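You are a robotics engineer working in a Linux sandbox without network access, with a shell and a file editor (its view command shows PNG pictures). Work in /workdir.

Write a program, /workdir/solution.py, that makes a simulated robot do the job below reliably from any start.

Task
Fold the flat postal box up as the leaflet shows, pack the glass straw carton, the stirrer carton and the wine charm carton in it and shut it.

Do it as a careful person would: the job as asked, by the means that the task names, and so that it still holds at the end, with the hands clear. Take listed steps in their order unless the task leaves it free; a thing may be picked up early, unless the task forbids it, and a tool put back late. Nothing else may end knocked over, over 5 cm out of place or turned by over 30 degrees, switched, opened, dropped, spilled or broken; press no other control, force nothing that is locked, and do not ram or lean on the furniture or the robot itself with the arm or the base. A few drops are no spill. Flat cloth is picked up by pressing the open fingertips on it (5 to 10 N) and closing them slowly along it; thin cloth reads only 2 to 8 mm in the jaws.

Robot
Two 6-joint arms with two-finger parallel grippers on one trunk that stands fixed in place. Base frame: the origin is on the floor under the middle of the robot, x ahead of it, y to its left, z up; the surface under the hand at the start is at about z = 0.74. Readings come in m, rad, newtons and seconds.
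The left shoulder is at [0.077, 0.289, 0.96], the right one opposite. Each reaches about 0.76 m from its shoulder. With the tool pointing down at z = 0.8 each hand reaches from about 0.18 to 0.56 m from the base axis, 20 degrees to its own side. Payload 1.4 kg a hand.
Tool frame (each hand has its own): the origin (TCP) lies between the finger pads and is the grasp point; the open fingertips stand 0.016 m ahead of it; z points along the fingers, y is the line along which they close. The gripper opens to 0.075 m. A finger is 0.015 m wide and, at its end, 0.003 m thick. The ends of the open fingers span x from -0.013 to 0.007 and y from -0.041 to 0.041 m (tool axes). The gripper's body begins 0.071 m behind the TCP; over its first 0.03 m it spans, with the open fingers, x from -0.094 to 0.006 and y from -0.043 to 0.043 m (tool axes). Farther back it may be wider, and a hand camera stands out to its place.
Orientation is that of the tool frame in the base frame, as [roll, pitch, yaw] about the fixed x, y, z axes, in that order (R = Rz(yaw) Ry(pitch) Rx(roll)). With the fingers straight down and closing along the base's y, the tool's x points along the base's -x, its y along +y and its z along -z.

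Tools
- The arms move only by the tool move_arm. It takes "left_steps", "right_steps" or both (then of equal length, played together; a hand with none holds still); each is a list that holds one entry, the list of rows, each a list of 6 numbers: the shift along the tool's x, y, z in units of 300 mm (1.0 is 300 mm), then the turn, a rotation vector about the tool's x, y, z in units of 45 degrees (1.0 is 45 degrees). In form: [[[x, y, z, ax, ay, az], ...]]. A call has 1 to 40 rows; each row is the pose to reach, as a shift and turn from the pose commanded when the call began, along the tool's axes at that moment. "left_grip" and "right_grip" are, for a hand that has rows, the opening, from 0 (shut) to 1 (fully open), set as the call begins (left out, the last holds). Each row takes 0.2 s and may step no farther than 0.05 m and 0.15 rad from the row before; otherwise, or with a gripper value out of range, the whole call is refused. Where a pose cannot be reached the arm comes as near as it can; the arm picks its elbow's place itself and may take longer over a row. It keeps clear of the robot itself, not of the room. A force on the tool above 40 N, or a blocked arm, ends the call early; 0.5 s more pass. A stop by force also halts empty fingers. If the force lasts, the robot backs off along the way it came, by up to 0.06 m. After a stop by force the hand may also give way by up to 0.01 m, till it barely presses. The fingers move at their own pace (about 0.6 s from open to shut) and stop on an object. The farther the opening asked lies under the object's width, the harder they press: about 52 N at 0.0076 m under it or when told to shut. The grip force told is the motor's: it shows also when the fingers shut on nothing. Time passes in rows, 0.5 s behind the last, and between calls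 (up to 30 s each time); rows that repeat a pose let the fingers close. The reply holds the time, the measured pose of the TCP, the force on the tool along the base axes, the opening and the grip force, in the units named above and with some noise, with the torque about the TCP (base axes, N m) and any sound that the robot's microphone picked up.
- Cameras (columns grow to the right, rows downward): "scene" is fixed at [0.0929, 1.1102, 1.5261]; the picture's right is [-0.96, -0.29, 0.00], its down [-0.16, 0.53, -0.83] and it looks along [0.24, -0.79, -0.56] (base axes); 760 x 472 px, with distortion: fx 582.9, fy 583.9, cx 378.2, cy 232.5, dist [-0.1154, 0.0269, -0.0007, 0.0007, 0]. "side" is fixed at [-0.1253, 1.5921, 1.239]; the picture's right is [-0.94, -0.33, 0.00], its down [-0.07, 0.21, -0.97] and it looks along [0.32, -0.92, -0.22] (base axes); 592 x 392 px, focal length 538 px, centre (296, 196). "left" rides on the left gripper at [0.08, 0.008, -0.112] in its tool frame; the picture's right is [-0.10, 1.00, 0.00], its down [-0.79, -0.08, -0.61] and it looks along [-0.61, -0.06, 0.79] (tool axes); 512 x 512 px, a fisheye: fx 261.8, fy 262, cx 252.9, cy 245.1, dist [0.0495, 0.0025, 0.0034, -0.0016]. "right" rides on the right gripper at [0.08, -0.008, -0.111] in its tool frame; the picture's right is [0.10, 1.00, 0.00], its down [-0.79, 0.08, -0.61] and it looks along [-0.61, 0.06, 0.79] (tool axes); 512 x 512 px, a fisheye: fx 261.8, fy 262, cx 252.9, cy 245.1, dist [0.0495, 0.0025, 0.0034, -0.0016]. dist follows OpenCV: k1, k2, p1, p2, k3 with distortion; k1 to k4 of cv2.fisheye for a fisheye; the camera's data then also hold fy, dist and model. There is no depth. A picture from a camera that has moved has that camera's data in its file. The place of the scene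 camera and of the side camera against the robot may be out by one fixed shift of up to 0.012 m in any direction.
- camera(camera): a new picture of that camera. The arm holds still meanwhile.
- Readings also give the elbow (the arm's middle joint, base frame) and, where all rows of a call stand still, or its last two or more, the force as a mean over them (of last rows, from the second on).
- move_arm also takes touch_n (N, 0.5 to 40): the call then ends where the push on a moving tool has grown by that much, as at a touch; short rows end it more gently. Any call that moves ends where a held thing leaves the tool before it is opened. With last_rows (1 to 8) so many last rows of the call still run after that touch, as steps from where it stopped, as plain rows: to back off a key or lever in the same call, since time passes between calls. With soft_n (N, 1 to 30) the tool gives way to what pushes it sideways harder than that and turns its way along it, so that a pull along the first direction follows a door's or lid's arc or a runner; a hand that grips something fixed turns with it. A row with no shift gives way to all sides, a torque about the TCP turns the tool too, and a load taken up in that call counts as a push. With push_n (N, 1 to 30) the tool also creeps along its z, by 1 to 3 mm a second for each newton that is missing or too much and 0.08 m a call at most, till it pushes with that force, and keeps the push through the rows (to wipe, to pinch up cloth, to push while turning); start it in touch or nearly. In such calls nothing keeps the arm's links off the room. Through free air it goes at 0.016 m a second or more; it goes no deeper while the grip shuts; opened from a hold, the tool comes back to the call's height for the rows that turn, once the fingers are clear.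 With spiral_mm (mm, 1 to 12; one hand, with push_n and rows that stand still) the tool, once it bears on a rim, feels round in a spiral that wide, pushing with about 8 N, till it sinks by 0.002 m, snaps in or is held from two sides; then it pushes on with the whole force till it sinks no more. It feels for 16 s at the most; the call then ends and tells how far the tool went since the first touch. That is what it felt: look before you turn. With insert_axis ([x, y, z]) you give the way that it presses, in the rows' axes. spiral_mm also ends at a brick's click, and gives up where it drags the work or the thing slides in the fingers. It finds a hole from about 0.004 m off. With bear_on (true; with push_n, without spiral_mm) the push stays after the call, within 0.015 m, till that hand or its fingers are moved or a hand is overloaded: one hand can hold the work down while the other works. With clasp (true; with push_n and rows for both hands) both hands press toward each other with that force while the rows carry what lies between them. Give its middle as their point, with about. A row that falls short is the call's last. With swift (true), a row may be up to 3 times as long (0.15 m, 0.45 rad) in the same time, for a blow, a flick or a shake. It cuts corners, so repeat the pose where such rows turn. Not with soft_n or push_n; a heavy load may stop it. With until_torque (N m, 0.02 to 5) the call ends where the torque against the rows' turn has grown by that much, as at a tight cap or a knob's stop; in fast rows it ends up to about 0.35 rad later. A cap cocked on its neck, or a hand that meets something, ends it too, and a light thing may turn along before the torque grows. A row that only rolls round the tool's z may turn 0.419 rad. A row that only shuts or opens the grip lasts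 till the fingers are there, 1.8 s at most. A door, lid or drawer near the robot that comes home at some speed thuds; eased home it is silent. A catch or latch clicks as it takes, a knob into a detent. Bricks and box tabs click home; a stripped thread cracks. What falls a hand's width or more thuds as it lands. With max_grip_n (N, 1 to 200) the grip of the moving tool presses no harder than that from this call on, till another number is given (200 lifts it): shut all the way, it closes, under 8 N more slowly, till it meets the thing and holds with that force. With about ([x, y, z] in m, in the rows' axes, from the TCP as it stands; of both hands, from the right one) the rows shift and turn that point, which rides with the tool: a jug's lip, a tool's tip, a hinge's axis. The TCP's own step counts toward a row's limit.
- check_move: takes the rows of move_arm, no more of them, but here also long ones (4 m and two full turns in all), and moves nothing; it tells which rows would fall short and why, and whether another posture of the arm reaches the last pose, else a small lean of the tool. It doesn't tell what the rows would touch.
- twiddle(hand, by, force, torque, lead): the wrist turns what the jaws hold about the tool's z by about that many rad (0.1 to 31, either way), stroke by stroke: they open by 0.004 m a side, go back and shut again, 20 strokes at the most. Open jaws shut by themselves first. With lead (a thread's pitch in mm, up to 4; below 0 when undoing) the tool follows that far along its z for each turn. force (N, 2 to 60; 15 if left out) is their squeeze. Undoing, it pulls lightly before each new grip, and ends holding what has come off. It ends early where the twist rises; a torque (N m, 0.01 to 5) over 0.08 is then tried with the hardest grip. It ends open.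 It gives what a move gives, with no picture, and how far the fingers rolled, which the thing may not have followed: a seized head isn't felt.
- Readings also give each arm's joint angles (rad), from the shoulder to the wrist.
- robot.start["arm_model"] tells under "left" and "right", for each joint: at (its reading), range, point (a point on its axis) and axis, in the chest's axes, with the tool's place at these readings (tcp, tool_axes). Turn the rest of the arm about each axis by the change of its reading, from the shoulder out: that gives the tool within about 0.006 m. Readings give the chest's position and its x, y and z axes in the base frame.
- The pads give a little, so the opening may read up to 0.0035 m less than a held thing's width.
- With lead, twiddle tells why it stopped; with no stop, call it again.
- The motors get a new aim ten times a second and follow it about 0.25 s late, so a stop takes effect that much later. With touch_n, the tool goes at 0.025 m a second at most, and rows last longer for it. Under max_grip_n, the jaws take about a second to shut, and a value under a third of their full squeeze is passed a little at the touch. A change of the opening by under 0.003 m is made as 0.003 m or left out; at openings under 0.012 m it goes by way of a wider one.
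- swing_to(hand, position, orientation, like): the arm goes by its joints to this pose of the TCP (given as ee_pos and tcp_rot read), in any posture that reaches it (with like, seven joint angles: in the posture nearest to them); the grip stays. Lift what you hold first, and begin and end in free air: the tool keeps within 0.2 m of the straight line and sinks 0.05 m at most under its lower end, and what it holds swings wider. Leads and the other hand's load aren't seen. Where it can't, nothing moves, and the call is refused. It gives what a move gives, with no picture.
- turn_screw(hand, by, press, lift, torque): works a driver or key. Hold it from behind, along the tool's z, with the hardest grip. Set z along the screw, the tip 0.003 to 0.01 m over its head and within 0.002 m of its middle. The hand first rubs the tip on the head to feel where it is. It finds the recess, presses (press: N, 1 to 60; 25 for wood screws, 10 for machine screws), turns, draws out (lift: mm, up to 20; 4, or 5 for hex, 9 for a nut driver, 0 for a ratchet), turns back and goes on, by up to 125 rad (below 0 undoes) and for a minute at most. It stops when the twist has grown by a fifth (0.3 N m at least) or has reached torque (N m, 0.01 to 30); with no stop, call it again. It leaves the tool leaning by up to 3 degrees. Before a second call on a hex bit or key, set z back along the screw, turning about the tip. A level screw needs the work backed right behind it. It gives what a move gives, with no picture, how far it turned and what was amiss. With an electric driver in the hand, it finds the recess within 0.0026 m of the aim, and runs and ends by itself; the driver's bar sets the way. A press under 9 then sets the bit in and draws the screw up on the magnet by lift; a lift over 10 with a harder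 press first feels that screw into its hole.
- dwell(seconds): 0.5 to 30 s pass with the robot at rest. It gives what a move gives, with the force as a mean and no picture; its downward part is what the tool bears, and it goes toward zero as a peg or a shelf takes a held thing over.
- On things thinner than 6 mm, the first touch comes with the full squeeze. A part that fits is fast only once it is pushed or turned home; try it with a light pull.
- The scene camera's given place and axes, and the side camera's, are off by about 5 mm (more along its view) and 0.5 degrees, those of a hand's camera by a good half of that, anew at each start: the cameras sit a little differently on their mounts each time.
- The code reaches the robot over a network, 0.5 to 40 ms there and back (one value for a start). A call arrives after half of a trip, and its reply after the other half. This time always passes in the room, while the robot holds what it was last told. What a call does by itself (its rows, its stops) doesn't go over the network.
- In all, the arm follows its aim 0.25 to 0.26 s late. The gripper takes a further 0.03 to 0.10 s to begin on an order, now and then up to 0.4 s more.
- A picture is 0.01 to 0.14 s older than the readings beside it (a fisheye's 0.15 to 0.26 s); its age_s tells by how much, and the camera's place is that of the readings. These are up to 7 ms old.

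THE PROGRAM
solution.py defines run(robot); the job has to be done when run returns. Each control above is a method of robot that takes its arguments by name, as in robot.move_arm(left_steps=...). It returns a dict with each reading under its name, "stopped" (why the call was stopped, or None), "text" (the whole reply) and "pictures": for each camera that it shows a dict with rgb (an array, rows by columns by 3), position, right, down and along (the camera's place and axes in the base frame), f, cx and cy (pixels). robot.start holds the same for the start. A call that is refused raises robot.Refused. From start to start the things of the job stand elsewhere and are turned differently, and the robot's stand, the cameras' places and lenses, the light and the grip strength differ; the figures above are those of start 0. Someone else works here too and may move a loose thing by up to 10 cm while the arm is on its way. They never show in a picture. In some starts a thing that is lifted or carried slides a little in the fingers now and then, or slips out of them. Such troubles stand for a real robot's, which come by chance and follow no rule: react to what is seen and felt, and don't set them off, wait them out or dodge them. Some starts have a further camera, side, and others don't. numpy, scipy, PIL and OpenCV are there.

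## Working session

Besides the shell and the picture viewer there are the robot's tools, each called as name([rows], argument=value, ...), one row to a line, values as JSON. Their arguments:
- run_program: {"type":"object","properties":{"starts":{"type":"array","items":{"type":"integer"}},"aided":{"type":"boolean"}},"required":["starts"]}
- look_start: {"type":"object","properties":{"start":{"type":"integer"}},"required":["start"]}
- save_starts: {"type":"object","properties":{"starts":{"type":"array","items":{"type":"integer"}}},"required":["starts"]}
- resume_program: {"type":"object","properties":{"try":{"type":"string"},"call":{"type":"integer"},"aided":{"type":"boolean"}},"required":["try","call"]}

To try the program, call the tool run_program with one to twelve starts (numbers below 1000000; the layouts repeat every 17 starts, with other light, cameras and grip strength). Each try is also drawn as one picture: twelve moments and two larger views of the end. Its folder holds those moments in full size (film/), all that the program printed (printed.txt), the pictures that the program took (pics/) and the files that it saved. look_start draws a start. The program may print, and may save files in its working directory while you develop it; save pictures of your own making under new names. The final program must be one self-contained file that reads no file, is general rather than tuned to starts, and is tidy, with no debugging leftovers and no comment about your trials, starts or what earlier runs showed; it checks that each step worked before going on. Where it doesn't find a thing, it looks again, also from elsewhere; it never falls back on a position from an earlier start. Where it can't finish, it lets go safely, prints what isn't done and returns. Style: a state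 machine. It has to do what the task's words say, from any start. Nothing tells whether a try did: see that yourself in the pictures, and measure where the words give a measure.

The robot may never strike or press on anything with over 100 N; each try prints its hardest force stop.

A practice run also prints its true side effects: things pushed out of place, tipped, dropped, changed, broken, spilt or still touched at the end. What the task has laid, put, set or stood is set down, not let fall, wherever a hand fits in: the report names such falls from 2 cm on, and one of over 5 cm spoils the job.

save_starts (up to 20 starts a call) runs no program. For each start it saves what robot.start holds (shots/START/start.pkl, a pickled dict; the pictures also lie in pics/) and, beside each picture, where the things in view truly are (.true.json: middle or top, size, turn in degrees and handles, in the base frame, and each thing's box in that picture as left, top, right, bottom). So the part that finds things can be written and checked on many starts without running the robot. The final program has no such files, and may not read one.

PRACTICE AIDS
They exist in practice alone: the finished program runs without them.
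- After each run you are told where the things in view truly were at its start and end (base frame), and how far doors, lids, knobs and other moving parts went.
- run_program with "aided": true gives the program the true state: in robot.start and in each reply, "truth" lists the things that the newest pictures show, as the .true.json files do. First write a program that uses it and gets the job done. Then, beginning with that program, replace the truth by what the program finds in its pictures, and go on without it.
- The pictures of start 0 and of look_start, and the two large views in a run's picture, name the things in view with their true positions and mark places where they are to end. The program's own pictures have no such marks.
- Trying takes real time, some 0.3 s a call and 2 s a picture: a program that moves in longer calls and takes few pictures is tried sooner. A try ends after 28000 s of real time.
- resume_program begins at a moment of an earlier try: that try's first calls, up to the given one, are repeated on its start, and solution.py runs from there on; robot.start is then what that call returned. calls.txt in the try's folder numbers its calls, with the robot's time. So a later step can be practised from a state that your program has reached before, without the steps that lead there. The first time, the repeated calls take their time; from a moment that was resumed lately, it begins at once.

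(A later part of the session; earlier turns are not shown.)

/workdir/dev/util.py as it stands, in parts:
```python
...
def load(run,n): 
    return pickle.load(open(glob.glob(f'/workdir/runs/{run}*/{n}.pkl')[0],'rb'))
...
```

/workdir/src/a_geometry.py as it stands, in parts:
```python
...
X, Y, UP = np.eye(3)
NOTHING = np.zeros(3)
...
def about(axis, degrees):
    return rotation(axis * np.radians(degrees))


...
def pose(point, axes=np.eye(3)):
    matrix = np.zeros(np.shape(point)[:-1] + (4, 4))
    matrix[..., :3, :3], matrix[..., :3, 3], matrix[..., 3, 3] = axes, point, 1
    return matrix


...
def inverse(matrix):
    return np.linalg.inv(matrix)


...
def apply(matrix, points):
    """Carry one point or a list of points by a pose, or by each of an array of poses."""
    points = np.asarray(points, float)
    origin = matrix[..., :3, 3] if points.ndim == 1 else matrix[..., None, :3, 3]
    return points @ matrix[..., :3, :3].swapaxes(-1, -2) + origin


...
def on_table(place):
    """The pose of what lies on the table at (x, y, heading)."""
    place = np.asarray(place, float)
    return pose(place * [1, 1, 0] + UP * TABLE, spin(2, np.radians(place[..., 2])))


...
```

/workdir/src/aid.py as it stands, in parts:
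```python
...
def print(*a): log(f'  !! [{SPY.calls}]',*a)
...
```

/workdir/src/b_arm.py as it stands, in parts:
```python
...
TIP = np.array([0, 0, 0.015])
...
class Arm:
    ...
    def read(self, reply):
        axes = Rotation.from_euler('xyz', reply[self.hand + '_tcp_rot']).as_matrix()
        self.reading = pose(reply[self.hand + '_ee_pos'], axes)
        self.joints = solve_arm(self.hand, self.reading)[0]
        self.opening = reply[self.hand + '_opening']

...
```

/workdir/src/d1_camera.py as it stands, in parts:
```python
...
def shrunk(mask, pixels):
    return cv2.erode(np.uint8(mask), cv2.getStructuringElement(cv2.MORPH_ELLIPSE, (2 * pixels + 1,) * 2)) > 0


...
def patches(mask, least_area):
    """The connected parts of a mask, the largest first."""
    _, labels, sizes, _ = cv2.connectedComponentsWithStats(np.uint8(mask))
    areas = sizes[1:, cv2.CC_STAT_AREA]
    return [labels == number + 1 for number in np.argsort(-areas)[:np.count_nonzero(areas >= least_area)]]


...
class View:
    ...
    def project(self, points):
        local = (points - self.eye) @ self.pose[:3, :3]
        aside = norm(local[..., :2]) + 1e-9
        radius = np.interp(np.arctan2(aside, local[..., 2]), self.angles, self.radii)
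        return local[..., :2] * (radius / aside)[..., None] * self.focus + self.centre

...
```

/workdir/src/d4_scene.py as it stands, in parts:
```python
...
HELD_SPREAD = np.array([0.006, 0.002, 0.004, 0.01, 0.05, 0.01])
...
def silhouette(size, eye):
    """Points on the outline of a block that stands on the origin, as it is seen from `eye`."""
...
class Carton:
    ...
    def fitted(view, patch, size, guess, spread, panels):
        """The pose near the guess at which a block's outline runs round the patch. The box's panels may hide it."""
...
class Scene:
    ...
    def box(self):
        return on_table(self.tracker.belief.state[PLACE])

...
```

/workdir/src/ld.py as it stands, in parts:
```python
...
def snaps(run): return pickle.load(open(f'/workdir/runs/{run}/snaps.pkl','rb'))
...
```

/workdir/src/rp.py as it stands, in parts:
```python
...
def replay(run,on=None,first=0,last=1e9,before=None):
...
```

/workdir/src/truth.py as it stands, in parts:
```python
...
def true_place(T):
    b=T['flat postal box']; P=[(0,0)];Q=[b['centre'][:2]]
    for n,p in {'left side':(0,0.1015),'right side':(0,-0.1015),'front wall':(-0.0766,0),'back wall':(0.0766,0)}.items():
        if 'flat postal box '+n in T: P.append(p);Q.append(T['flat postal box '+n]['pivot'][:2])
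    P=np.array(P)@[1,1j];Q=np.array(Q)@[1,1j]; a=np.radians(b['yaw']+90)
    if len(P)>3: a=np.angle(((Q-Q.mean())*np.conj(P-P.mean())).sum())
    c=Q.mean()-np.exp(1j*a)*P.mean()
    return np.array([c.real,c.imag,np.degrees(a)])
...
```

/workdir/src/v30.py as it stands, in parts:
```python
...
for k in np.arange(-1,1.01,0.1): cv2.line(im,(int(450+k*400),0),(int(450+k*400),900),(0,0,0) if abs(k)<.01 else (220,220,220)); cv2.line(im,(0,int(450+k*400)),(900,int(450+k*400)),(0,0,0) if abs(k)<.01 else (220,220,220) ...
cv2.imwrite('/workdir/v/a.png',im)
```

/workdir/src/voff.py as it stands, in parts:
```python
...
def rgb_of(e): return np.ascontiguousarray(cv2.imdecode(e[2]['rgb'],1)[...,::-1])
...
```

```bash
cd /workdir; ls v | head -50; ls dev | head; cat src/f_planner.py
```

```text
a.png
all0.png
all1.png
b.png
box.png
cues.pkl
leaf.png
left.png
ortho.png
scan_095_start0.pkl
scan_095_start104.pkl
scan_095_start13.pkl
scan_095_start5.pkl
arm.py
cal1.pkl
cal1.py
cal2.py
cal3.py
cal4.py
cal5.py
cal6.py
calfix.py
cam.py
# ======================================================================== the planner
# A step offers each hand many options, as stops in the box's frame. The planner picks those that
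# the arms reach and that leave the most room, and finds a better place for the box if there are none.

Stop = namedtuple('Stop', 'phase way opening angles')
Option = namedtuple('Option', 'merit touch stops detail', defaults=[None])
Fits = namedtuple('Fits', 'numbers merits rooms shares balls')
Plan = namedtuple('Plan', 'score worker holder')
LEAST_ROOM, AMPLE_ROOM = 0.003, 0.02
MOST_GIVE = 0.105       # an arm whose command lies much farther ahead than this counts as blocked
EDGE_MARGIN = 0.03      # pressing on card nearer to the table's edge than this could tip the box off
THINGS = 'things'


def rating(merits, rooms):
    return np.where(rooms > LEAST_ROOM, merits + np.minimum(rooms / AMPLE_ROOM, 1), -np.inf)


class Stance:
    """An option that a hand has taken up; `share` is the part of the forces that the arm is strong enough for."""

    def __init__(self, hand, option, share):
        self.hand, self.option, self.share = hand, option, share

    def path(self, scene):
        """The stops by their phase, for the box as it is now."""
        path = defaultdict(list)
        for stop in self.option.stops(scene.angles):
            way = stop.way.adjusted(NOTHING, stop.way.force * (self.share - 1)).within(scene.box)
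            path[stop.phase].append(stop._replace(way=way))
        return path


def ways_of(*phases):
    return [stop.way for stops in phases for stop in stops]


class Choices:
    """The options of one hand in which its gripper clears the box, as arrays over option and stop.

    They are of no use where the arm is too weak for `least_share` of their forces.
    """

    def __init__(self, options, angles, least_share=0):
        paths = [list(option.stops(angles)) for option in options]

        def table(value):
            return np.array([[value(stop) for stop in path] for path in paths])

        tools, openings = table(lambda stop: stop.way.tool), table(lambda stop: stop.opening)
        poses, wrenches = table(lambda stop: panel_poses(stop.angles)), table(lambda stop: stop.way.wrench)
        balls = gripper_balls(tools, openings)
        gaps = np.array([panel_gaps(*pair).min(0) for pair in zip(np.float32(balls), np.float32(poses))])
        gaps -= GRIPPER[:, 3]
        touched = np.array([[name in option.touch for name in PANELS] for option in options])
        gaps[..., :FINGERS] += np.where(touched, 1, 0.004)[..., None]
        rooms = np.minimum(gaps.min((1, 2)), (balls[..., 2] - GRIPPER[:, 3])[..., FINGERS:].min((1, 2)))
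        kept = np.flatnonzero(rooms > LEAST_ROOM)
        self.options = [options[number] for number in kept]
        self.merits, self.rooms = np.array([option.merit for option in self.options]), rooms[kept]
        self.tools, self.openings, self.poses, self.wrenches = tools[kept], openings[kept], poses[kept], wrenches[kept]
        self.together = np.array([stop.phase not in ('above', 'alone') for stop in paths[0]])
        self.among_things, self.least_share = THINGS in options[0].touch, least_share

    def hopes(self, hand, boxes):
        """For poses of the box, a rating that no option passes there."""
        stops = np.unique(np.linspace(0, self.together.sum() - 1, 4).astype(int))
        tools = self.tools[:, self.together][:, stops]
        margins = np.array([solve_arm(hand, box @ tools)[1].min(1) for box in boxes])
        return rating(self.merits, np.minimum(self.rooms, 0.1 * margins)).max(1, initial=-np.inf)

    def fits(self, hand, box, room, most):
        """The best options with the box at that pose, the very best first."""
        joints, margins = solve_arm(hand, box @ self.tools)
        numbers = np.flatnonzero(0.1 * margins.min(1) > LEAST_ROOM)
        joints, wrenches = joints[numbers], self.wrenches[numbers] @ np.kron(np.eye(2), box[:3, :3].T)
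        jacobians = jacobian(hand, joints)
        gives = (jacobians @ wrenches[..., None])[..., 0] / STIFFNESS
        shares = MOST_GIVE / norm(gives[..., None, :] @ jacobians[..., :3]).max((1, 2), initial=MOST_GIVE)
        merits = np.where(shares > self.least_share, self.merits[numbers] + 2 * (shares - 1), -np.inf)
        loaded = joints + gives * shares[:, None, None]
        rooms = np.minimum(self.rooms[numbers], 0.1 * np.minimum(margins[numbers], limit_margin(loaded)).min(1))
        best = np.argsort(-rating(merits, rooms))[:most]
        numbers, joints, loaded, pressing = numbers[best], joints[best], loaded[best], wrenches[best, :, 2:3] < -1

        balls = arm_balls(hand, joints, self.openings[numbers])
        links = slice(len(GRIPPER), len(GRIPPER) + 3)
        around = room.gaps(balls) - RADII
        around[..., :FINGERS] += 1 if self.among_things else 0.004
        tips = balls[..., :4, :]
        footing = np.where(pressing & (tips[..., 2] < TABLE + 0.012), room.behind_edge(tips) - EDGE_MARGIN, 1)
        to_panels = panel_gaps(balls[..., links, :], box @ self.poses[numbers]).min(2) - RADII[links]
        over_table = (balls[..., 2] - RADII - TABLE)[..., FINGERS:]
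        hardest = norm(self.wrenches[..., :3]).sum(0).argmax()
        pushing = arm_balls(hand, loaded[:, [hardest]], self.openings[numbers][:, [hardest]])
        to_body = BARE_ROOM.gaps(pushing) - RADII + LEAST_ROOM
        rooms = np.min([rooms[best]] + [gaps.min((1, 2)) for gaps in (around, footing, to_panels, over_table, to_body)], 0)

        balls = np.concatenate([balls[:, self.together], pushing], 1)
        ratings = rating(merits[best], rooms)
        order = np.argsort(-ratings)[:np.isfinite(ratings).sum()]
        return Fits(numbers[order], merits[best][order], rooms[order], shares[best][order], balls[order])

    def best(self, box, room):
        """The best rating that either hand gets with the box at that pose."""
        fits = [self.fits(hand, box, room, 20) for hand in SIDE]
        return max(rating(fit.merits, fit.rooms).max(initial=-np.inf) for fit in fits)

    def stance(self, hand, fits, index):
        return Stance(hand, self.options[fits.numbers[index]], fits.shares[index])


class Step:
    """The choices of the working hand and of the one that holds the box, and the place that suits them best."""

    def __init__(self, work, hold=None, home=None, hands=tuple(SIDE), in_line=0):
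        self.work, self.hold, self.home, self.hands, self.in_line = work, hold, home, hands, in_line

    def hopes(self, boxes):
        return np.max([self.work.hopes(hand, boxes) + (self.hold.hopes(OTHER[hand], boxes) if self.hold else 1)
                       for hand in self.hands], 0)

    def plan(self, box, room, least=-np.inf):
        """The best plan that scores more than `least`, or None."""
        best = None
        for hand in self.hands:
            workers = self.work.fits(hand, box, room, 40)
            if len(workers.numbers):
                plans = self.pairs(hand, workers, box, room, least) if self.hold else self.alone(hand, workers)
                for plan in plans:
                    if plan.score > least:
                        best, least = plan, plan.score
        return best

    def alone(self, hand, workers):
        yield Plan(rating(workers.merits, workers.rooms)[0] + 1, self.work.stance(hand, workers, 0), None)

    def pairs(self, hand, workers, box, room, least):
        """Ever better plans in which the other hand holds the box, clear of the working one."""
        holders = self.hold.fits(OTHER[hand], box, room, 300)
        hopes, sideways = rating(holders.merits, holders.rooms), self.hold.tools[holders.numbers, 1, 1, 3]
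        for index, score in enumerate(rating(workers.merits, workers.rooms)):
            offsets = self.in_line * np.abs(sideways - self.work.tools[workers.numbers[index], -1, 1, 3])
            for first in range(0, len(hopes), 20):
                if score + hopes[first] <= least:
                    break
                part = slice(first, first + 20)
                spare = apart(holders.balls[part], workers.balls[index]).min(1) - 0.02
                scores = score + rating(holders.merits[part], np.minimum(holders.rooms[part], spare)) - offsets[part]
                if scores.max() > least:
                    least = scores.max()
                    yield Plan(least, self.work.stance(hand, workers, index),
                               self.hold.stance(OTHER[hand], holders, first + scores.argmax()))


def places_between(start, goals, count=25):
    change = goals - start
    change[..., 2] = wrap(change[..., 2])
    return start + change[..., None, :] * np.linspace(0, 1, count)[:, None]


class Ground:
    """The places to which the box can be slid, with or without turning it."""

    def __init__(self, scene, turning):
        self.room, self.outline, self.here = scene.room, outline_points(scene.angles), place_of(scene.box)
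        self.turning, self.margin = turning, min(0.02, self.clearance(self.here) - 0.003)

    def clearance(self, places):
        boxes = on_table(places)
        floor = apply(boxes, np.c_[PANELS['floor'].outline, np.zeros(4)])
        return np.minimum(self.room.gaps(apply(boxes, self.outline)).min(-1), self.room.behind_edge(floor).min(-1))

    def stations(self, home):
        """Free places round `home`, the nearest first."""
        turns = np.arange(-180, 180, 12) if self.turning else [self.here[2] - home[2]]
        places = np.array(list(product(np.arange(-8, 9) * 0.025, np.arange(-14, 9) * 0.025, turns))) + home
        places = places[self.clearance(places) > 0.02]
        return places[np.argsort(effort(home, places))]

    def path_to(self, goal):
        """Places on a free way to the goal, straight or round one corner; None if there is no such way."""
        corners = np.vstack([(self.here + places_between(self.here, goal)[-1]) / 2, self.stations(goal)])
        corners = corners[np.argsort(effort(self.here, corners) + effort(goal, corners), kind='stable')]
        for some in np.array_split(corners[:3000], 30):
            paths = np.hstack([places_between(self.here, some, 15), places_between(goal, some, 15)[:, -2::-1]])
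            free = self.clearance(paths).min(1) > self.margin
            if free.any():
                return paths[free.argmax()]
        return None


def better_place(step, ground, least):
    """The way to a place where the step scores more than `least`, after a charge for being far from its home."""
    places, best = ground.stations(step.home), None
    for some in np.array_split(places[:1500], 10):
        if not len(some):
            break
        charges = 4 * effort(step.home, some)
        hopes = step.hopes(on_table(some)) - charges
        for index in np.argsort(hopes)[::-1][:8]:
            plan = hopes[index] > least and step.plan(on_table(some[index]), ground.room, least + charges[index])
            path = ground.path_to(some[index]) if plan else None
            if path is not None:
                best, least = path, plan.score - charges[index] + 0.05
        if best is not None and least > 1 - charges.max():
            break
    return best


def best_slide(choices, places, scene):
    """The grip in which one hand takes the box farthest along the places, and the places that it gets to."""
    slides = []
    for hand in SIDE:
        fits = choices.fits(hand, scene.box, scene.room, 20)
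        for index, number in enumerate(fits.numbers):
            joints, margins = solve_arm(hand, on_table(places)[:, None] @ choices.tools[number])
            gaps = (scene.room.gaps(arm_balls(hand, joints, choices.openings[number])) - RADII).min(-1)
            rooms = np.minimum.accumulate(np.minimum(0.1 * margins, gaps).min(1))
            count = np.count_nonzero(rooms > 2 * LEAST_ROOM)
            if count > 2:
                score = 6 * count / len(places) + rating(fits.merits[index], min(fits.rooms[index], rooms[count - 1]))
                slides.append((score, choices.stance(hand, fits, index), places[:count]))
    return max(slides, key=lambda slide: slide[0])[1:] if slides else None
```

View /workdir/v/leaf.png

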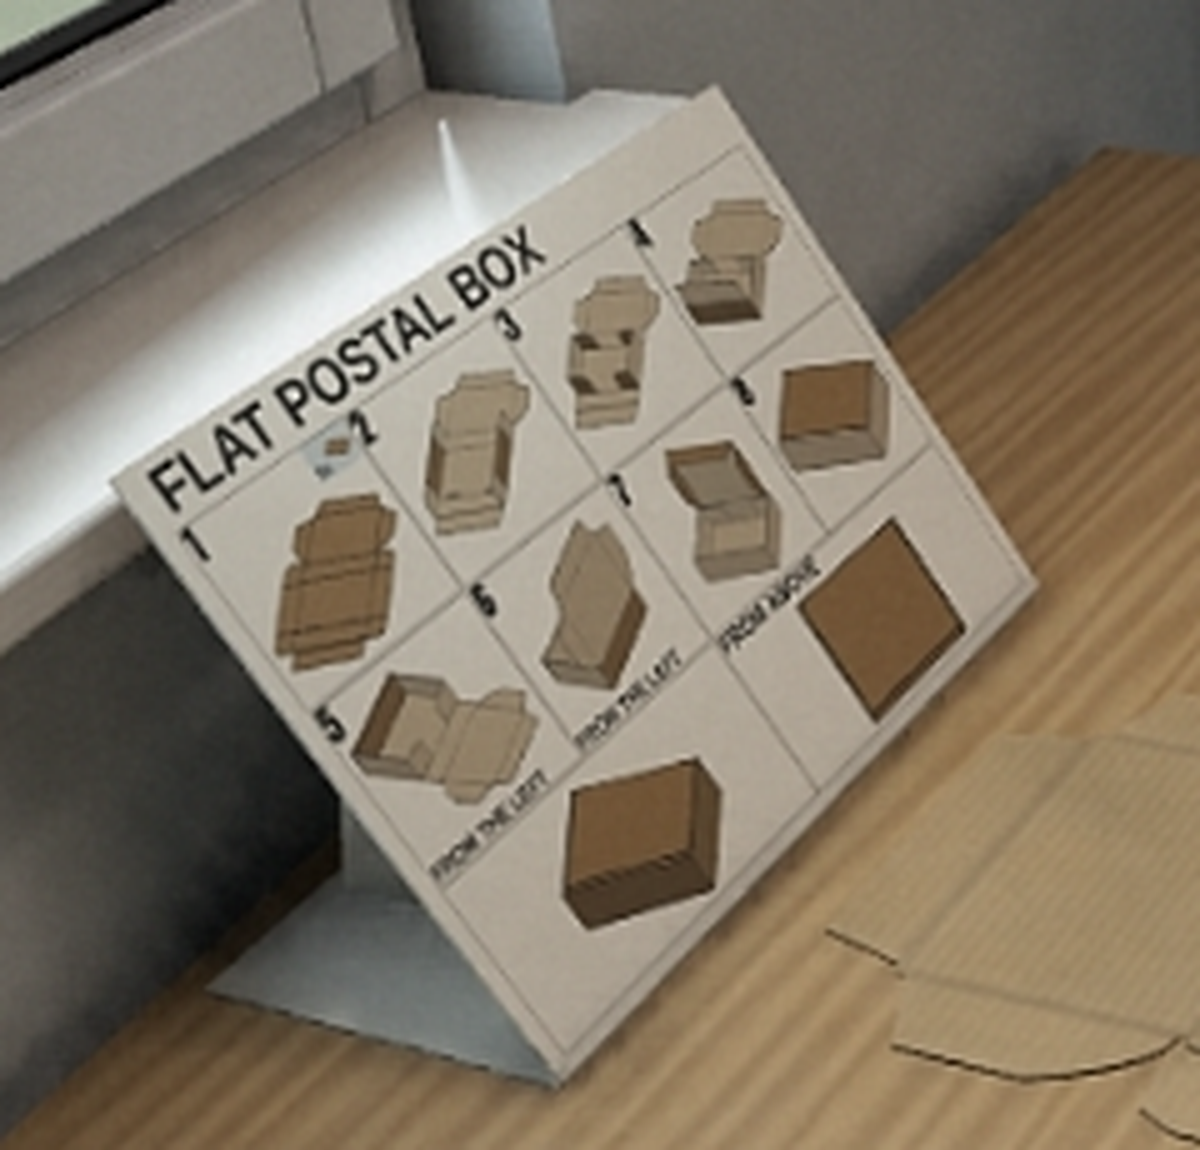

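```bash
cd /workdir; ls dev | grep -i leaf; ls runs/111_start41; ls runs/111_start41/film; cat src/tr.py; cat src/ld.py; cat src/v34.py
```

```text
calls.txt
events.pkl
film
film.png
log.txt
pics
printed.txt
rec.pkl
snaps.pkl
solution.py
00_0s.png
01_75s.png
02_143s.png
03_283s.png
04_435s.png
05_739s.png
06_913s.png
07_1256s.png
08_1556s.png
09_2000s.png
10_2079s.png
11_2226s.png
# tr.py run from to [angles,..] : per-call trace in the true box frame
import sys,pickle,numpy as np
exec(open('/workdir/src/a_geometry.py').read()); exec(open('/workdir/src/b_arm.py').read())
np.set_printoptions(precision=1,suppress=True,linewidth=200)
R=pickle.load(open(f'/workdir/runs/{sys.argv[1]}/rec.pkl','rb')); a,b=int(sys.argv[2]),int(sys.argv[3])
names=(sys.argv[4] if len(sys.argv)>4 else 'front,top,inner').split(','); hands=sys.argv[5:] or ['left','right']
place=None; last={}
for k,n in zip(R,R[1:]):
    if k['place'] is not None: place=k['place']
    if not a<=k['call']<=b: continue
    B=inverse(k['box']); s=f"{k['call']} {k['name'][:2]} "+' '.join(f"{k['angles'].get(x,np.nan):.0f}" for x in names)
    d=apply(B,on_table(place)[:3,3])*1e3; s+=f" box({d[0]:.1f},{d[1]:.1f},{wrap(place[2]-place_of(k['box'])[2]):.1f})"
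    for h in hands:
        w=k['ways'][h]; p=apply(B,w['point'])*1e3
        if h in last and np.allclose(last[h],np.r_[w['point'],w['force'],k['r'][h+'_opening']],atol=2e-4): continue
        last[h]=np.r_[w['point'],w['force'],k['r'][h+'_opening']]
        rd=pose(k['r'][h+'_ee_pos'],Rotation.from_euler('xyz',k['r'][h+'_tcp_rot']).as_matrix())
        e=B[:3,:3]@(n['points'][h]-w['point'])*1e3 if np.allclose(n['ways'][h]['at'],w['at']) else np.full(3,np.nan)
        s+=f" | {h[0]} {p} e{e} F{B[:3,:3]@w['force']} o{k['r'][h+'_opening']*1e3:.1f}"
    print(s.replace('  ',' ').replace('  ',' '),k['r'].get('heard',''))
# offline: load the whole dev solution and revive a snapshot
import pickle,sys,time,os,glob
os.chdir('/tmp')
for _f in 'a_geometry b_arm c_box d1_camera d2_edges d3_tracker d_room d4_scene e_motion f_planner g_steps e2_eyes h_job truth'.split(): exec(open(f'/workdir/src/{_f}.py').read())
np.set_printoptions(precision=3,suppress=True,linewidth=200)
_t=open('/workdir/src/aid.py').read(); exec(_t[_t.index('def revive'):_t.index('def spy_on')])
class Dummy:
    def __init__(s,run): s.start=pickle.load(open('/workdir/shots/0/start.pkl','rb'))
def snaps(run): return pickle.load(open(f'/workdir/runs/{run}/snaps.pkl','rb'))
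def job_at(run,call):
    job=Job(Dummy(run)); k=snaps(run)[call]
    old=vars(revive(k['scene'])); job.scene.arms.update(old.pop('arms')); t=old.pop('tracker'); vars(job.scene).update(old)
    job.tracker.belief=Belief(*t['belief']); job.tracker.usual_quality.update(t['usual']); job.snap=k
    return job
def room_picture(scene,T=None,k=5):
    h=scene.room.heights; im=cv2.applyColorMap(np.uint8(np.clip(h/0.2,0,1)**0.5*255),cv2.COLORMAP_VIRIDIS)
    im=cv2.resize(im[::-1,::-1],None,fx=k,fy=k,interpolation=cv2.INTER_NEAREST)
    px=lambda p:tuple(np.int32([(170-(p[1]+0.8)/CELL)*k,(110-(p[0]+0.1)/CELL)*k]))
    for p,M in zip(PANELS.values(),scene.panels):
        Q=apply(M,np.c_[p.outline,np.zeros(len(p.outline))]); cv2.polylines(im,[np.array([px(q) for q in Q])],True,(255,255,255))
    cv2.line(im,px([np.polyval(scene.room.edge,-0.7),-0.7]),px([np.polyval(scene.room.edge,0.8),0.8]),(0,0,255))
    for n,t in (T or {}).items():
        if 'size' in t and 'yaw' in t and 'postal' not in n:
            c=np.array([[-1,-1,0],[1,-1,0],[1,1,0],[-1,1,0]])*np.array(t['size'])/2@about(UP,t['yaw']).T+t['centre']
            cv2.polylines(im,[np.array([px(q) for q in c])],True,(0,128,255))
    return im
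def grid(T,cols,name='a'):
    T=list(T)
    while len(T)%cols: T.append(T[0]*0)
    cv2.imwrite(f'/workdir/v/{name}.png',np.vstack([np.hstack(T[i:i+cols]) for i in range(0,len(T),cols)]))
exec(open('/workdir/src/rp.py').read())
run=sys.argv[1]; first,last=int(sys.argv[2]),int(sys.argv[3])
def on(kind,a,sc,cur,r):
    t=sc.tracker; T=true_angles(cur[3]['seen']); ids=[v.id for v in (a[0] if a and type(a[0]) is list else a) if isinstance(v,View)]
    print(cur[3]['call'],kind,ids,r,list(t.doubts),' '.join(f'{n} {sc.angles[n]:.0f}/{T[n]:.0f}' for n in HINGES if abs(sc.angles[n]-T.get(n,0))>5 or n in('back','lid')),np.round((place_of(sc.box)-true_place(cur[3]['seen']))*[1e3,1e3,1]),len(t.views))
_s=Tracker.scan
def scan(t,n): r=_s(t,n); print('      scan',n,np.round(r,2)); return r
Tracker.scan=scan
replay(run,on,first,last)
```

```bash
cd /workdir/src; cat rp.py; cat v35.py; sed -n 1,161p d1_camera.py
```

```text
# offline replay of the tracker from events: replay(run, on) calls on(kind,args,scene,info) after each call
exec(open('/workdir/src/voff.py').read())
def replay(run,on=None,first=0,last=1e9,before=None):
    EV=events(run); sc=Scene(pickle.load(open('/workdir/shots/0/start.pkl','rb'))); V={}; S=[e for e in EV if e[0]=='see']; cur=None
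    if first:
        SN=pickle.load(open(f'/workdir/runs/{run}/snaps.pkl','rb')); first=max(c for c in SN if c<=first); t=SN[first]['scene'][2]['tracker'][2]
        sc.tracker.belief=Belief(*t['belief']); sc.tracker.usual_quality.update(t['usual'])
        for h in SIDE: sc.arms[h].faults=sc.tracker.belief.state[FAULTS[h]]
    @lru_cache(3)
    def cast_of(n): return view_of([e for e in S if e[1]==n][0]).cast
    def arg(a):
        if type(a) is tuple and a[:2]==('@','View'):
            if a[2] not in V:
                e=S[a[2]]; A={h:arm_of(e,h) for h in SIDE}
                for h in SIDE: A[h].faults=sc.arms[h].faults
                V[a[2]]=View(e[1],{**e[2],'rgb':rgb_of(e)},A,cast_of(e[1])); V[a[2]].id=a[2]; V[a[2]].e=e
                for k in list(V)[:-14]: del V[k]
            return V[a[2]]
        return [arg(x) for x in a] if type(a) is list else a
    for e in EV:
        if e[0]=='see': cur=e
        if cur and cur[3]['call']>last: break
        if e[0]!='call' or first and (not cur or cur[3]['call']<=first): continue
        a=arg(e[2])
        if e[1]=='find': a[0]=sc.cartons[a[0]]
        if e[1]=='see_grip': continue
        if before: before(e[1],a,sc,cur)
        r=getattr(sc.tracker if hasattr(sc.tracker,e[1]) else sc,e[1])(*a)
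        if on: on(e[1],a,sc,cur,r)
    return sc
exec(open('/workdir/src/rp.py').read())
# accuracy of the fit of packed cartons in the views into the box
def go(run):
    SN=pickle.load(open(f'/workdir/runs/{run}/snaps.pkl','rb')); P=sorted(c for c in SN if SN[c]['state']=='pack'); end=min(c for c in SN if SN[c]['state']=='shut'); out=[]
    def on(kind,a,sc,cur,r):
        if kind=='follow' and r and not cur[3]['carried']:
            T=cur[3]['seen']; B=on_table(true_place(T)); v=a[0]
            for c in sc.cartons:
                t=T[c.name]; p=apply(inverse(B),t['centre'])
                if abs(p[0])<0.04 and abs(p[1])<0.09 and p[2]<0.016:
                    g=sc.box@pose([*c.slot,CARD]); seen=unhidden(v,c.top(g),sc.panels).mean()
                    if seen<0.6: continue
                    S=[c.fitted(v,pa,c.size,g,LYING_SPREAD,sc.panels) for pa in c.patches(v)]
                    if not S: out.append(f'{c.name[0]}:none'); continue
                    s=max(S,key=lambda s:s.merit); q=apply(inverse(sc.box),apply(s.pose,UP*c.size[2]/2))
                    out.append(f'{c.name[0]}:{s.merit:.1f}({(q[0]-p[0])*1e3:.0f},{(q[1]-p[1])*1e3:.0f})')
    replay(run,on,P[0],end); print(run,*out,flush=True)
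for r in sys.argv[1:]: go(r)


# ======================================================================== pictures

LENS = np.array([0.08, 0, -0.112])
CARD_TINT, GREY_TINT, GLARE_TINT = np.array([[0.22, 0.4], [0.05, 0.15], [0.03, 0.09]])
SCALES, FINENESS = (1, 2, 4), 8000


def sample(image, pixels):
    """The image's values at pixels (..., 2); 0 outside it."""
    flat = pixels.reshape(-1, 2).astype(np.float32)
    values = cv2.remap(image, np.resize(flat, (len(flat) // 500 + 1, 500, 2)), None, cv2.INTER_LINEAR)
    return values.reshape(-1, *image.shape[2:])[:len(flat)].reshape(pixels.shape[:-1] + image.shape[2:])


def blur(image, sigma):
    return cv2.GaussianBlur(image.astype(np.float32), (0, 0), sigma)


def shrunk(mask, pixels):
    return cv2.erode(np.uint8(mask), cv2.getStructuringElement(cv2.MORPH_ELLIPSE, (2 * pixels + 1,) * 2)) > 0


def grown(mask, pixels):
    return ~shrunk(~mask, pixels)


def patches(mask, least_area):
    """The connected parts of a mask, the largest first."""
    _, labels, sizes, _ = cv2.connectedComponentsWithStats(np.uint8(mask))
    areas = sizes[1:, cv2.CC_STAT_AREA]
    return [labels == number + 1 for number in np.argsort(-areas)[:np.count_nonzero(areas >= least_area)]]


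def joined(masks, like):
    return np.any([np.zeros_like(like), *masks], 0)


class View:
    """A picture, the pose of its camera, and what its pixels show.

    `shade` is the logarithm of brightness. `tint` holds the logarithms of red over green and of green over blue,
    freed of the camera's colour `cast`. Where that is not known yet, it is taken from the card and wood in view.
    """

    def __init__(self, name, picture, arms, cast=None):
        self.name, self.arm = name, copy(arms.get(name))
        self.given = pose(picture['position'], frame(np.array(picture['along']), np.array(picture['right'])))
        self.pose = self.arm.camera_correction(self.arm.faults) @ self.given if self.arm else self.given
        self.focus = np.array([picture['f'], picture.get('fy', picture['f'])])
        self.centre = np.array([picture['cx'], picture['cy']])
        k = picture.get('dist', np.zeros(5))
        if picture.get('model') == 'fisheye':
            self.angles = np.linspace(0, 1.6, 200)
            self.radii = self.angles * np.polyval([*k[::-1], 1], self.angles ** 2)
        else:
            self.angles = np.linspace(0, 0.9, 200)
            self.radii = np.tan(self.angles) * np.polyval([k[4], k[1], k[0], 1], np.tan(self.angles) ** 2)
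        rgb = picture['rgb'].astype(np.float32) + 4
        self.shade, self.tint = np.log(rgb.mean(2)), -np.diff(np.log(blur(rgb, 0.8)))
        self.open = ~self.covered(arms.values()) & grown(blur(rgb.max(2), 2) > 22, 1)
        self.cast = self.cast_on_table() if cast is None else cast
        self.tint -= np.float32(self.cast)

    def cast_on_table(self):
        spots = self.project(np.mgrid[0.25:0.6:30j, -0.05:0.45:30j, TABLE:TABLE:1j].reshape(3, -1).T)
        casts = sample(self.tint, spots)[self.shows(self.open, spots)] - CARD_TINT
        return np.median(casts, 0) if len(casts) else np.zeros(2)

    def moved_to(self, camera_pose):
        """The same picture, as if it had been taken from there."""
        view = copy(self)
        view.pose, view.slopes = camera_pose, self.slopes
        return view

    @property
    def eye(self):
        return self.pose[:3, 3]

    def project(self, points):
        local = (points - self.eye) @ self.pose[:3, :3]
        aside = norm(local[..., :2]) + 1e-9
        radius = np.interp(np.arctan2(aside, local[..., 2]), self.angles, self.radii)
        return local[..., :2] * (radius / aside)[..., None] * self.focus + self.centre

    def rays(self, pixels):
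        aside = (pixels - self.centre) / self.focus
        radius = norm(aside)[..., None] + 1e-9
        angle = np.interp(radius, self.radii, self.angles)
        return np.concatenate([aside / radius * np.sin(angle), np.cos(angle)], -1) @ self.pose[:3, :3].T

    def on_level(self, pixels, height):
        rays = self.rays(pixels)
        return self.eye + rays * (height - self.eye[2]) / np.minimum(rays[..., 2:], -0.01)

    @staticmethod
    def shows(mask, pixels):
        return sample(np.uint8(mask), pixels) > 0

    def covered(self, arms):
        """The pixels that the arms hide."""
        height, width = self.shade.shape
        balls = np.vstack([arm.true_balls for arm in arms]) - self.eye
        radii = np.tile(RADII + np.interp(RADII, [0.002, 0.012, 0.019], [0, 0.006, 0]), len(arms))
        radii += 0.002 + 0.025 * norm(balls)
        far = norm(balls) > radii + 0.005
        rays = self.rays(np.stack(np.meshgrid(np.arange(1.5, width, 4), np.arange(1.5, height, 4)), -1))
        inside = (rays @ unit(balls[far]).T - np.sqrt(1 - (radii / norm(balls))[far] ** 2)).max(-1)
        return cv2.resize(inside, (width, height)) > 0

    @cached_property
    def brown(self):
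        """The pixels that show card or wood."""
        red, yellow = np.moveaxis(blur(self.tint, 1), -1, 0)
        return self.open & (red + yellow > 0.33) & (red > 0.04) & (yellow > 0.15) & (yellow < red + 0.32)

    def colours(self, sigma, neutral=GREY_TINT):
        """The hue and the strength of the pixels' colours."""
        colour = blur(self.tint, sigma) - neutral
        return azimuth(np.moveaxis(colour, -1, 0)), norm(colour)

    @cached_property
    def table(self):
        """The pixels that surely show the table or card, and not the floor, which is yellower."""
        hue, _ = self.colours(3)
        mask = shrunk(self.brown & (blur(self.tint.sum(2), 1.5) > 0.47) & (hue < 61), 1)
        pixels = np.stack(np.meshgrid(*map(np.arange, mask.shape[::-1])), -1)
        return joined(patches(mask, 4000), mask) & (self.rays(pixels)[..., 2] < -0.3)

    @cached_property
    def slopes(self):
        """Slopes of shade, redness and depth of colour; curvatures of shade at three scales; and where they hold."""
        valid = shrunk(grown(self.brown, 2), 3) & self.open
        planes = np.dstack([self.shade, self.tint[..., 0], self.tint.sum(2)])
        filled = blur(planes * valid[..., None], 4) / (blur(valid, 4)[..., None] + 1e-6)
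        shade, red, depth = np.moveaxis(np.where(valid[..., None], planes, filled), -1, 0)

        def derivative(plane, sigma, dx, dy):
            return cv2.Sobel(blur(plane, sigma), -1, dx, dy, ksize=1 if dx * dy == 0 else 3) * (
                sigma ** (dx + dy) / (4 if dx * dy else 1 if dx + dy == 2 else 2))

        first = [derivative(plane, sigma, *order) for plane, sigma in ((shade, 1), (red, 1.8), (depth, 1.3))
                 for order in ((1, 0), (0, 1))]
        second = [derivative(shade, sigma, *order) for sigma in SCALES for order in ((2, 0), (1, 1), (0, 2))]
        return cv2.merge([np.int16(np.rint(plane * FINENESS)) for plane in first + second + [shrunk(valid, 2)]])

    def slopes_at(self, pixels):
        return sample(self.slopes, pixels) / np.float32(FINENESS)

    @cached_property
    def cardness(self):
        """From -1 on wood to 1 on card, which is less red than the wood near it, or of a deeper colour in shade."""
        def local(plane, mask, sigma):
            return ndimage.uniform_filter(plane * mask, sigma) / (ndimage.uniform_filter(np.float32(mask), sigma) + 1e-4)

        brown = self.brown & (self.colours(3)[0] < 62)
        red, depth = local(self.tint[..., 0], brown, 7), local(self.tint.sum(2), brown, 5)
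        paler = local(red - 0.3 * depth, brown & (depth < 0.8), 220) - (red - 0.3 * depth)
        values = np.clip(np.maximum(paler / 0.015, (depth - 0.8) / 0.1), -1, 1)
        return np.float32(np.where(brown, values, -0.5 * self.open))
```

```bash
cd /workdir/src; cat > v36.py <<'E'
exec(open('/workdir/src/rp.py').read())
# held cartons: true offset along x (through the box's fit) against the fitted one
tiles=[]
def go(run):
    SN=pickle.load(open(f'/workdir/runs/{run}/snaps.pkl','rb')); P=sorted(c for c in SN if SN[c]['state']=='pack'); end=min(c for c in SN if SN[c]['state']=='shut'); out=[]
    def on(kind,a,sc,cur,r):
        if kind=='follow' and r and cur[3]['carried']:
            T=cur[3]['seen']; v=a[0]; fixup=sc.box@inverse(on_table(true_place(T)))
            c=max(sc.cartons,key=lambda c:T[c.name]['centre'][2]); t=T[c.name]
            true=fixup@pose(np.array(t['centre'])-UP*c.size[2]/2,about(UP,t['yaw']))
            if true[:3,0]@sc.box[:3,0]<0: true=true@pose(NOTHING,about(UP,180))
            tip=apply(inverse(true),apply(v.arm.tool,TIP))*1e3
            S=[c.fitted(v,pa,c.size,true,HELD_SPREAD,sc.panels) for pa in c.patches(v)]
            if not S: out.append(f'{c.name[0]}:none'); return
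            k=np.argmax([s.merit for s in S]); s=S[k]; d=(inverse(true)@s.pose)[:3,3]*1e3
            out.append(f"{c.name[0]}:{s.merit:.1f} fit-true{np.round(d)} tip{np.round(tip)} tilt{t['tilt']:.0f}")
            im=np.ascontiguousarray(rgb_of(v.e)[...,::-1]); pa=c.patches(v)[k]; im[pa&~shrunk(pa,1)]=(0,255,0)
            for M,col in((true,(0,0,255)),(s.pose,(255,0,0))):
                for p in v.project(apply(M,silhouette(c.size,apply(inverse(M),v.eye)))): cv2.circle(im,tuple(np.int32(p)),1,col,-1)
            tiles.append(im[100:,60:460])
    replay(run,on,P[0],end); print(run,*out,sep=' | ',flush=True)
for r in sys.argv[1:]: go(r)
cv2.imwrite('/workdir/v/a.png',np.vstack([np.hstack(tiles[i:i+3]) for i in(0,3)]))
E
python3 v36.py 111_start41 111_start21 111_start23 111_start25 111_start26 111_start27 111_start28 111_start30
```

```text
111_start41 | g:0.5 fit-true[ 3.  0. -1.] tip[-23.  -1.   4.] tilt1 | s:0.5 fit-true[1. 0. 0.] tip[ 2. -1.  7.] tilt1 | w:0.5 fit-true[ 3. -1. -2.] tip[ 1. -2.  5.] tilt1
111_start21 | s:0.5 fit-true[1. 1. 0.] tip[11.  1.  5.] tilt0 | w:0.5 fit-true[ 3. -1. -2.] tip[ 5. -0.  5.] tilt0
111_start23 | s:0.5 fit-true[ 2.  1. -0.] tip[2. 1. 4.] tilt0 | w:0.6 fit-true[-2. -1. -9.] tip[-1. -1. -1.] tilt0
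111_start25 | s:0.5 fit-true[ 2.  0. -1.] tip[5. 0. 4.] tilt0 | w:0.5 fit-true[ 1. -1. -2.] tip[ 0. -3.  5.] tilt0
111_start26 | s:0.5 fit-true[ 1.  0. -1.] tip[ 2. -0.  5.] tilt1 | w:0.6 fit-true[ 2.  0. -2.] tip[ 4. -0.  8.] tilt1
111_start27 | s:0.5 fit-true[ 2.  1. -1.] tip[ 4. -1.  6.] tilt0 | w:0.6 fit-true[ 2. -0. -2.] tip[ 5. -1.  2.] tilt0
111_start28 | s:0.4 fit-true[ 3. -1.  1.] tip[ 5. -1.  4.] tilt1 | w:0.5 fit-true[ 2. -0. -1.] tip[ 2. -2.  8.] tilt1
111_start30 | s:0.5 fit-true[ 1. -0.  0.] tip[ 5. -0.  9.] tilt0 | w:0.5 fit-true[ 2. -1. -2.] tip[ 3. -1.  3.] tilt0
```

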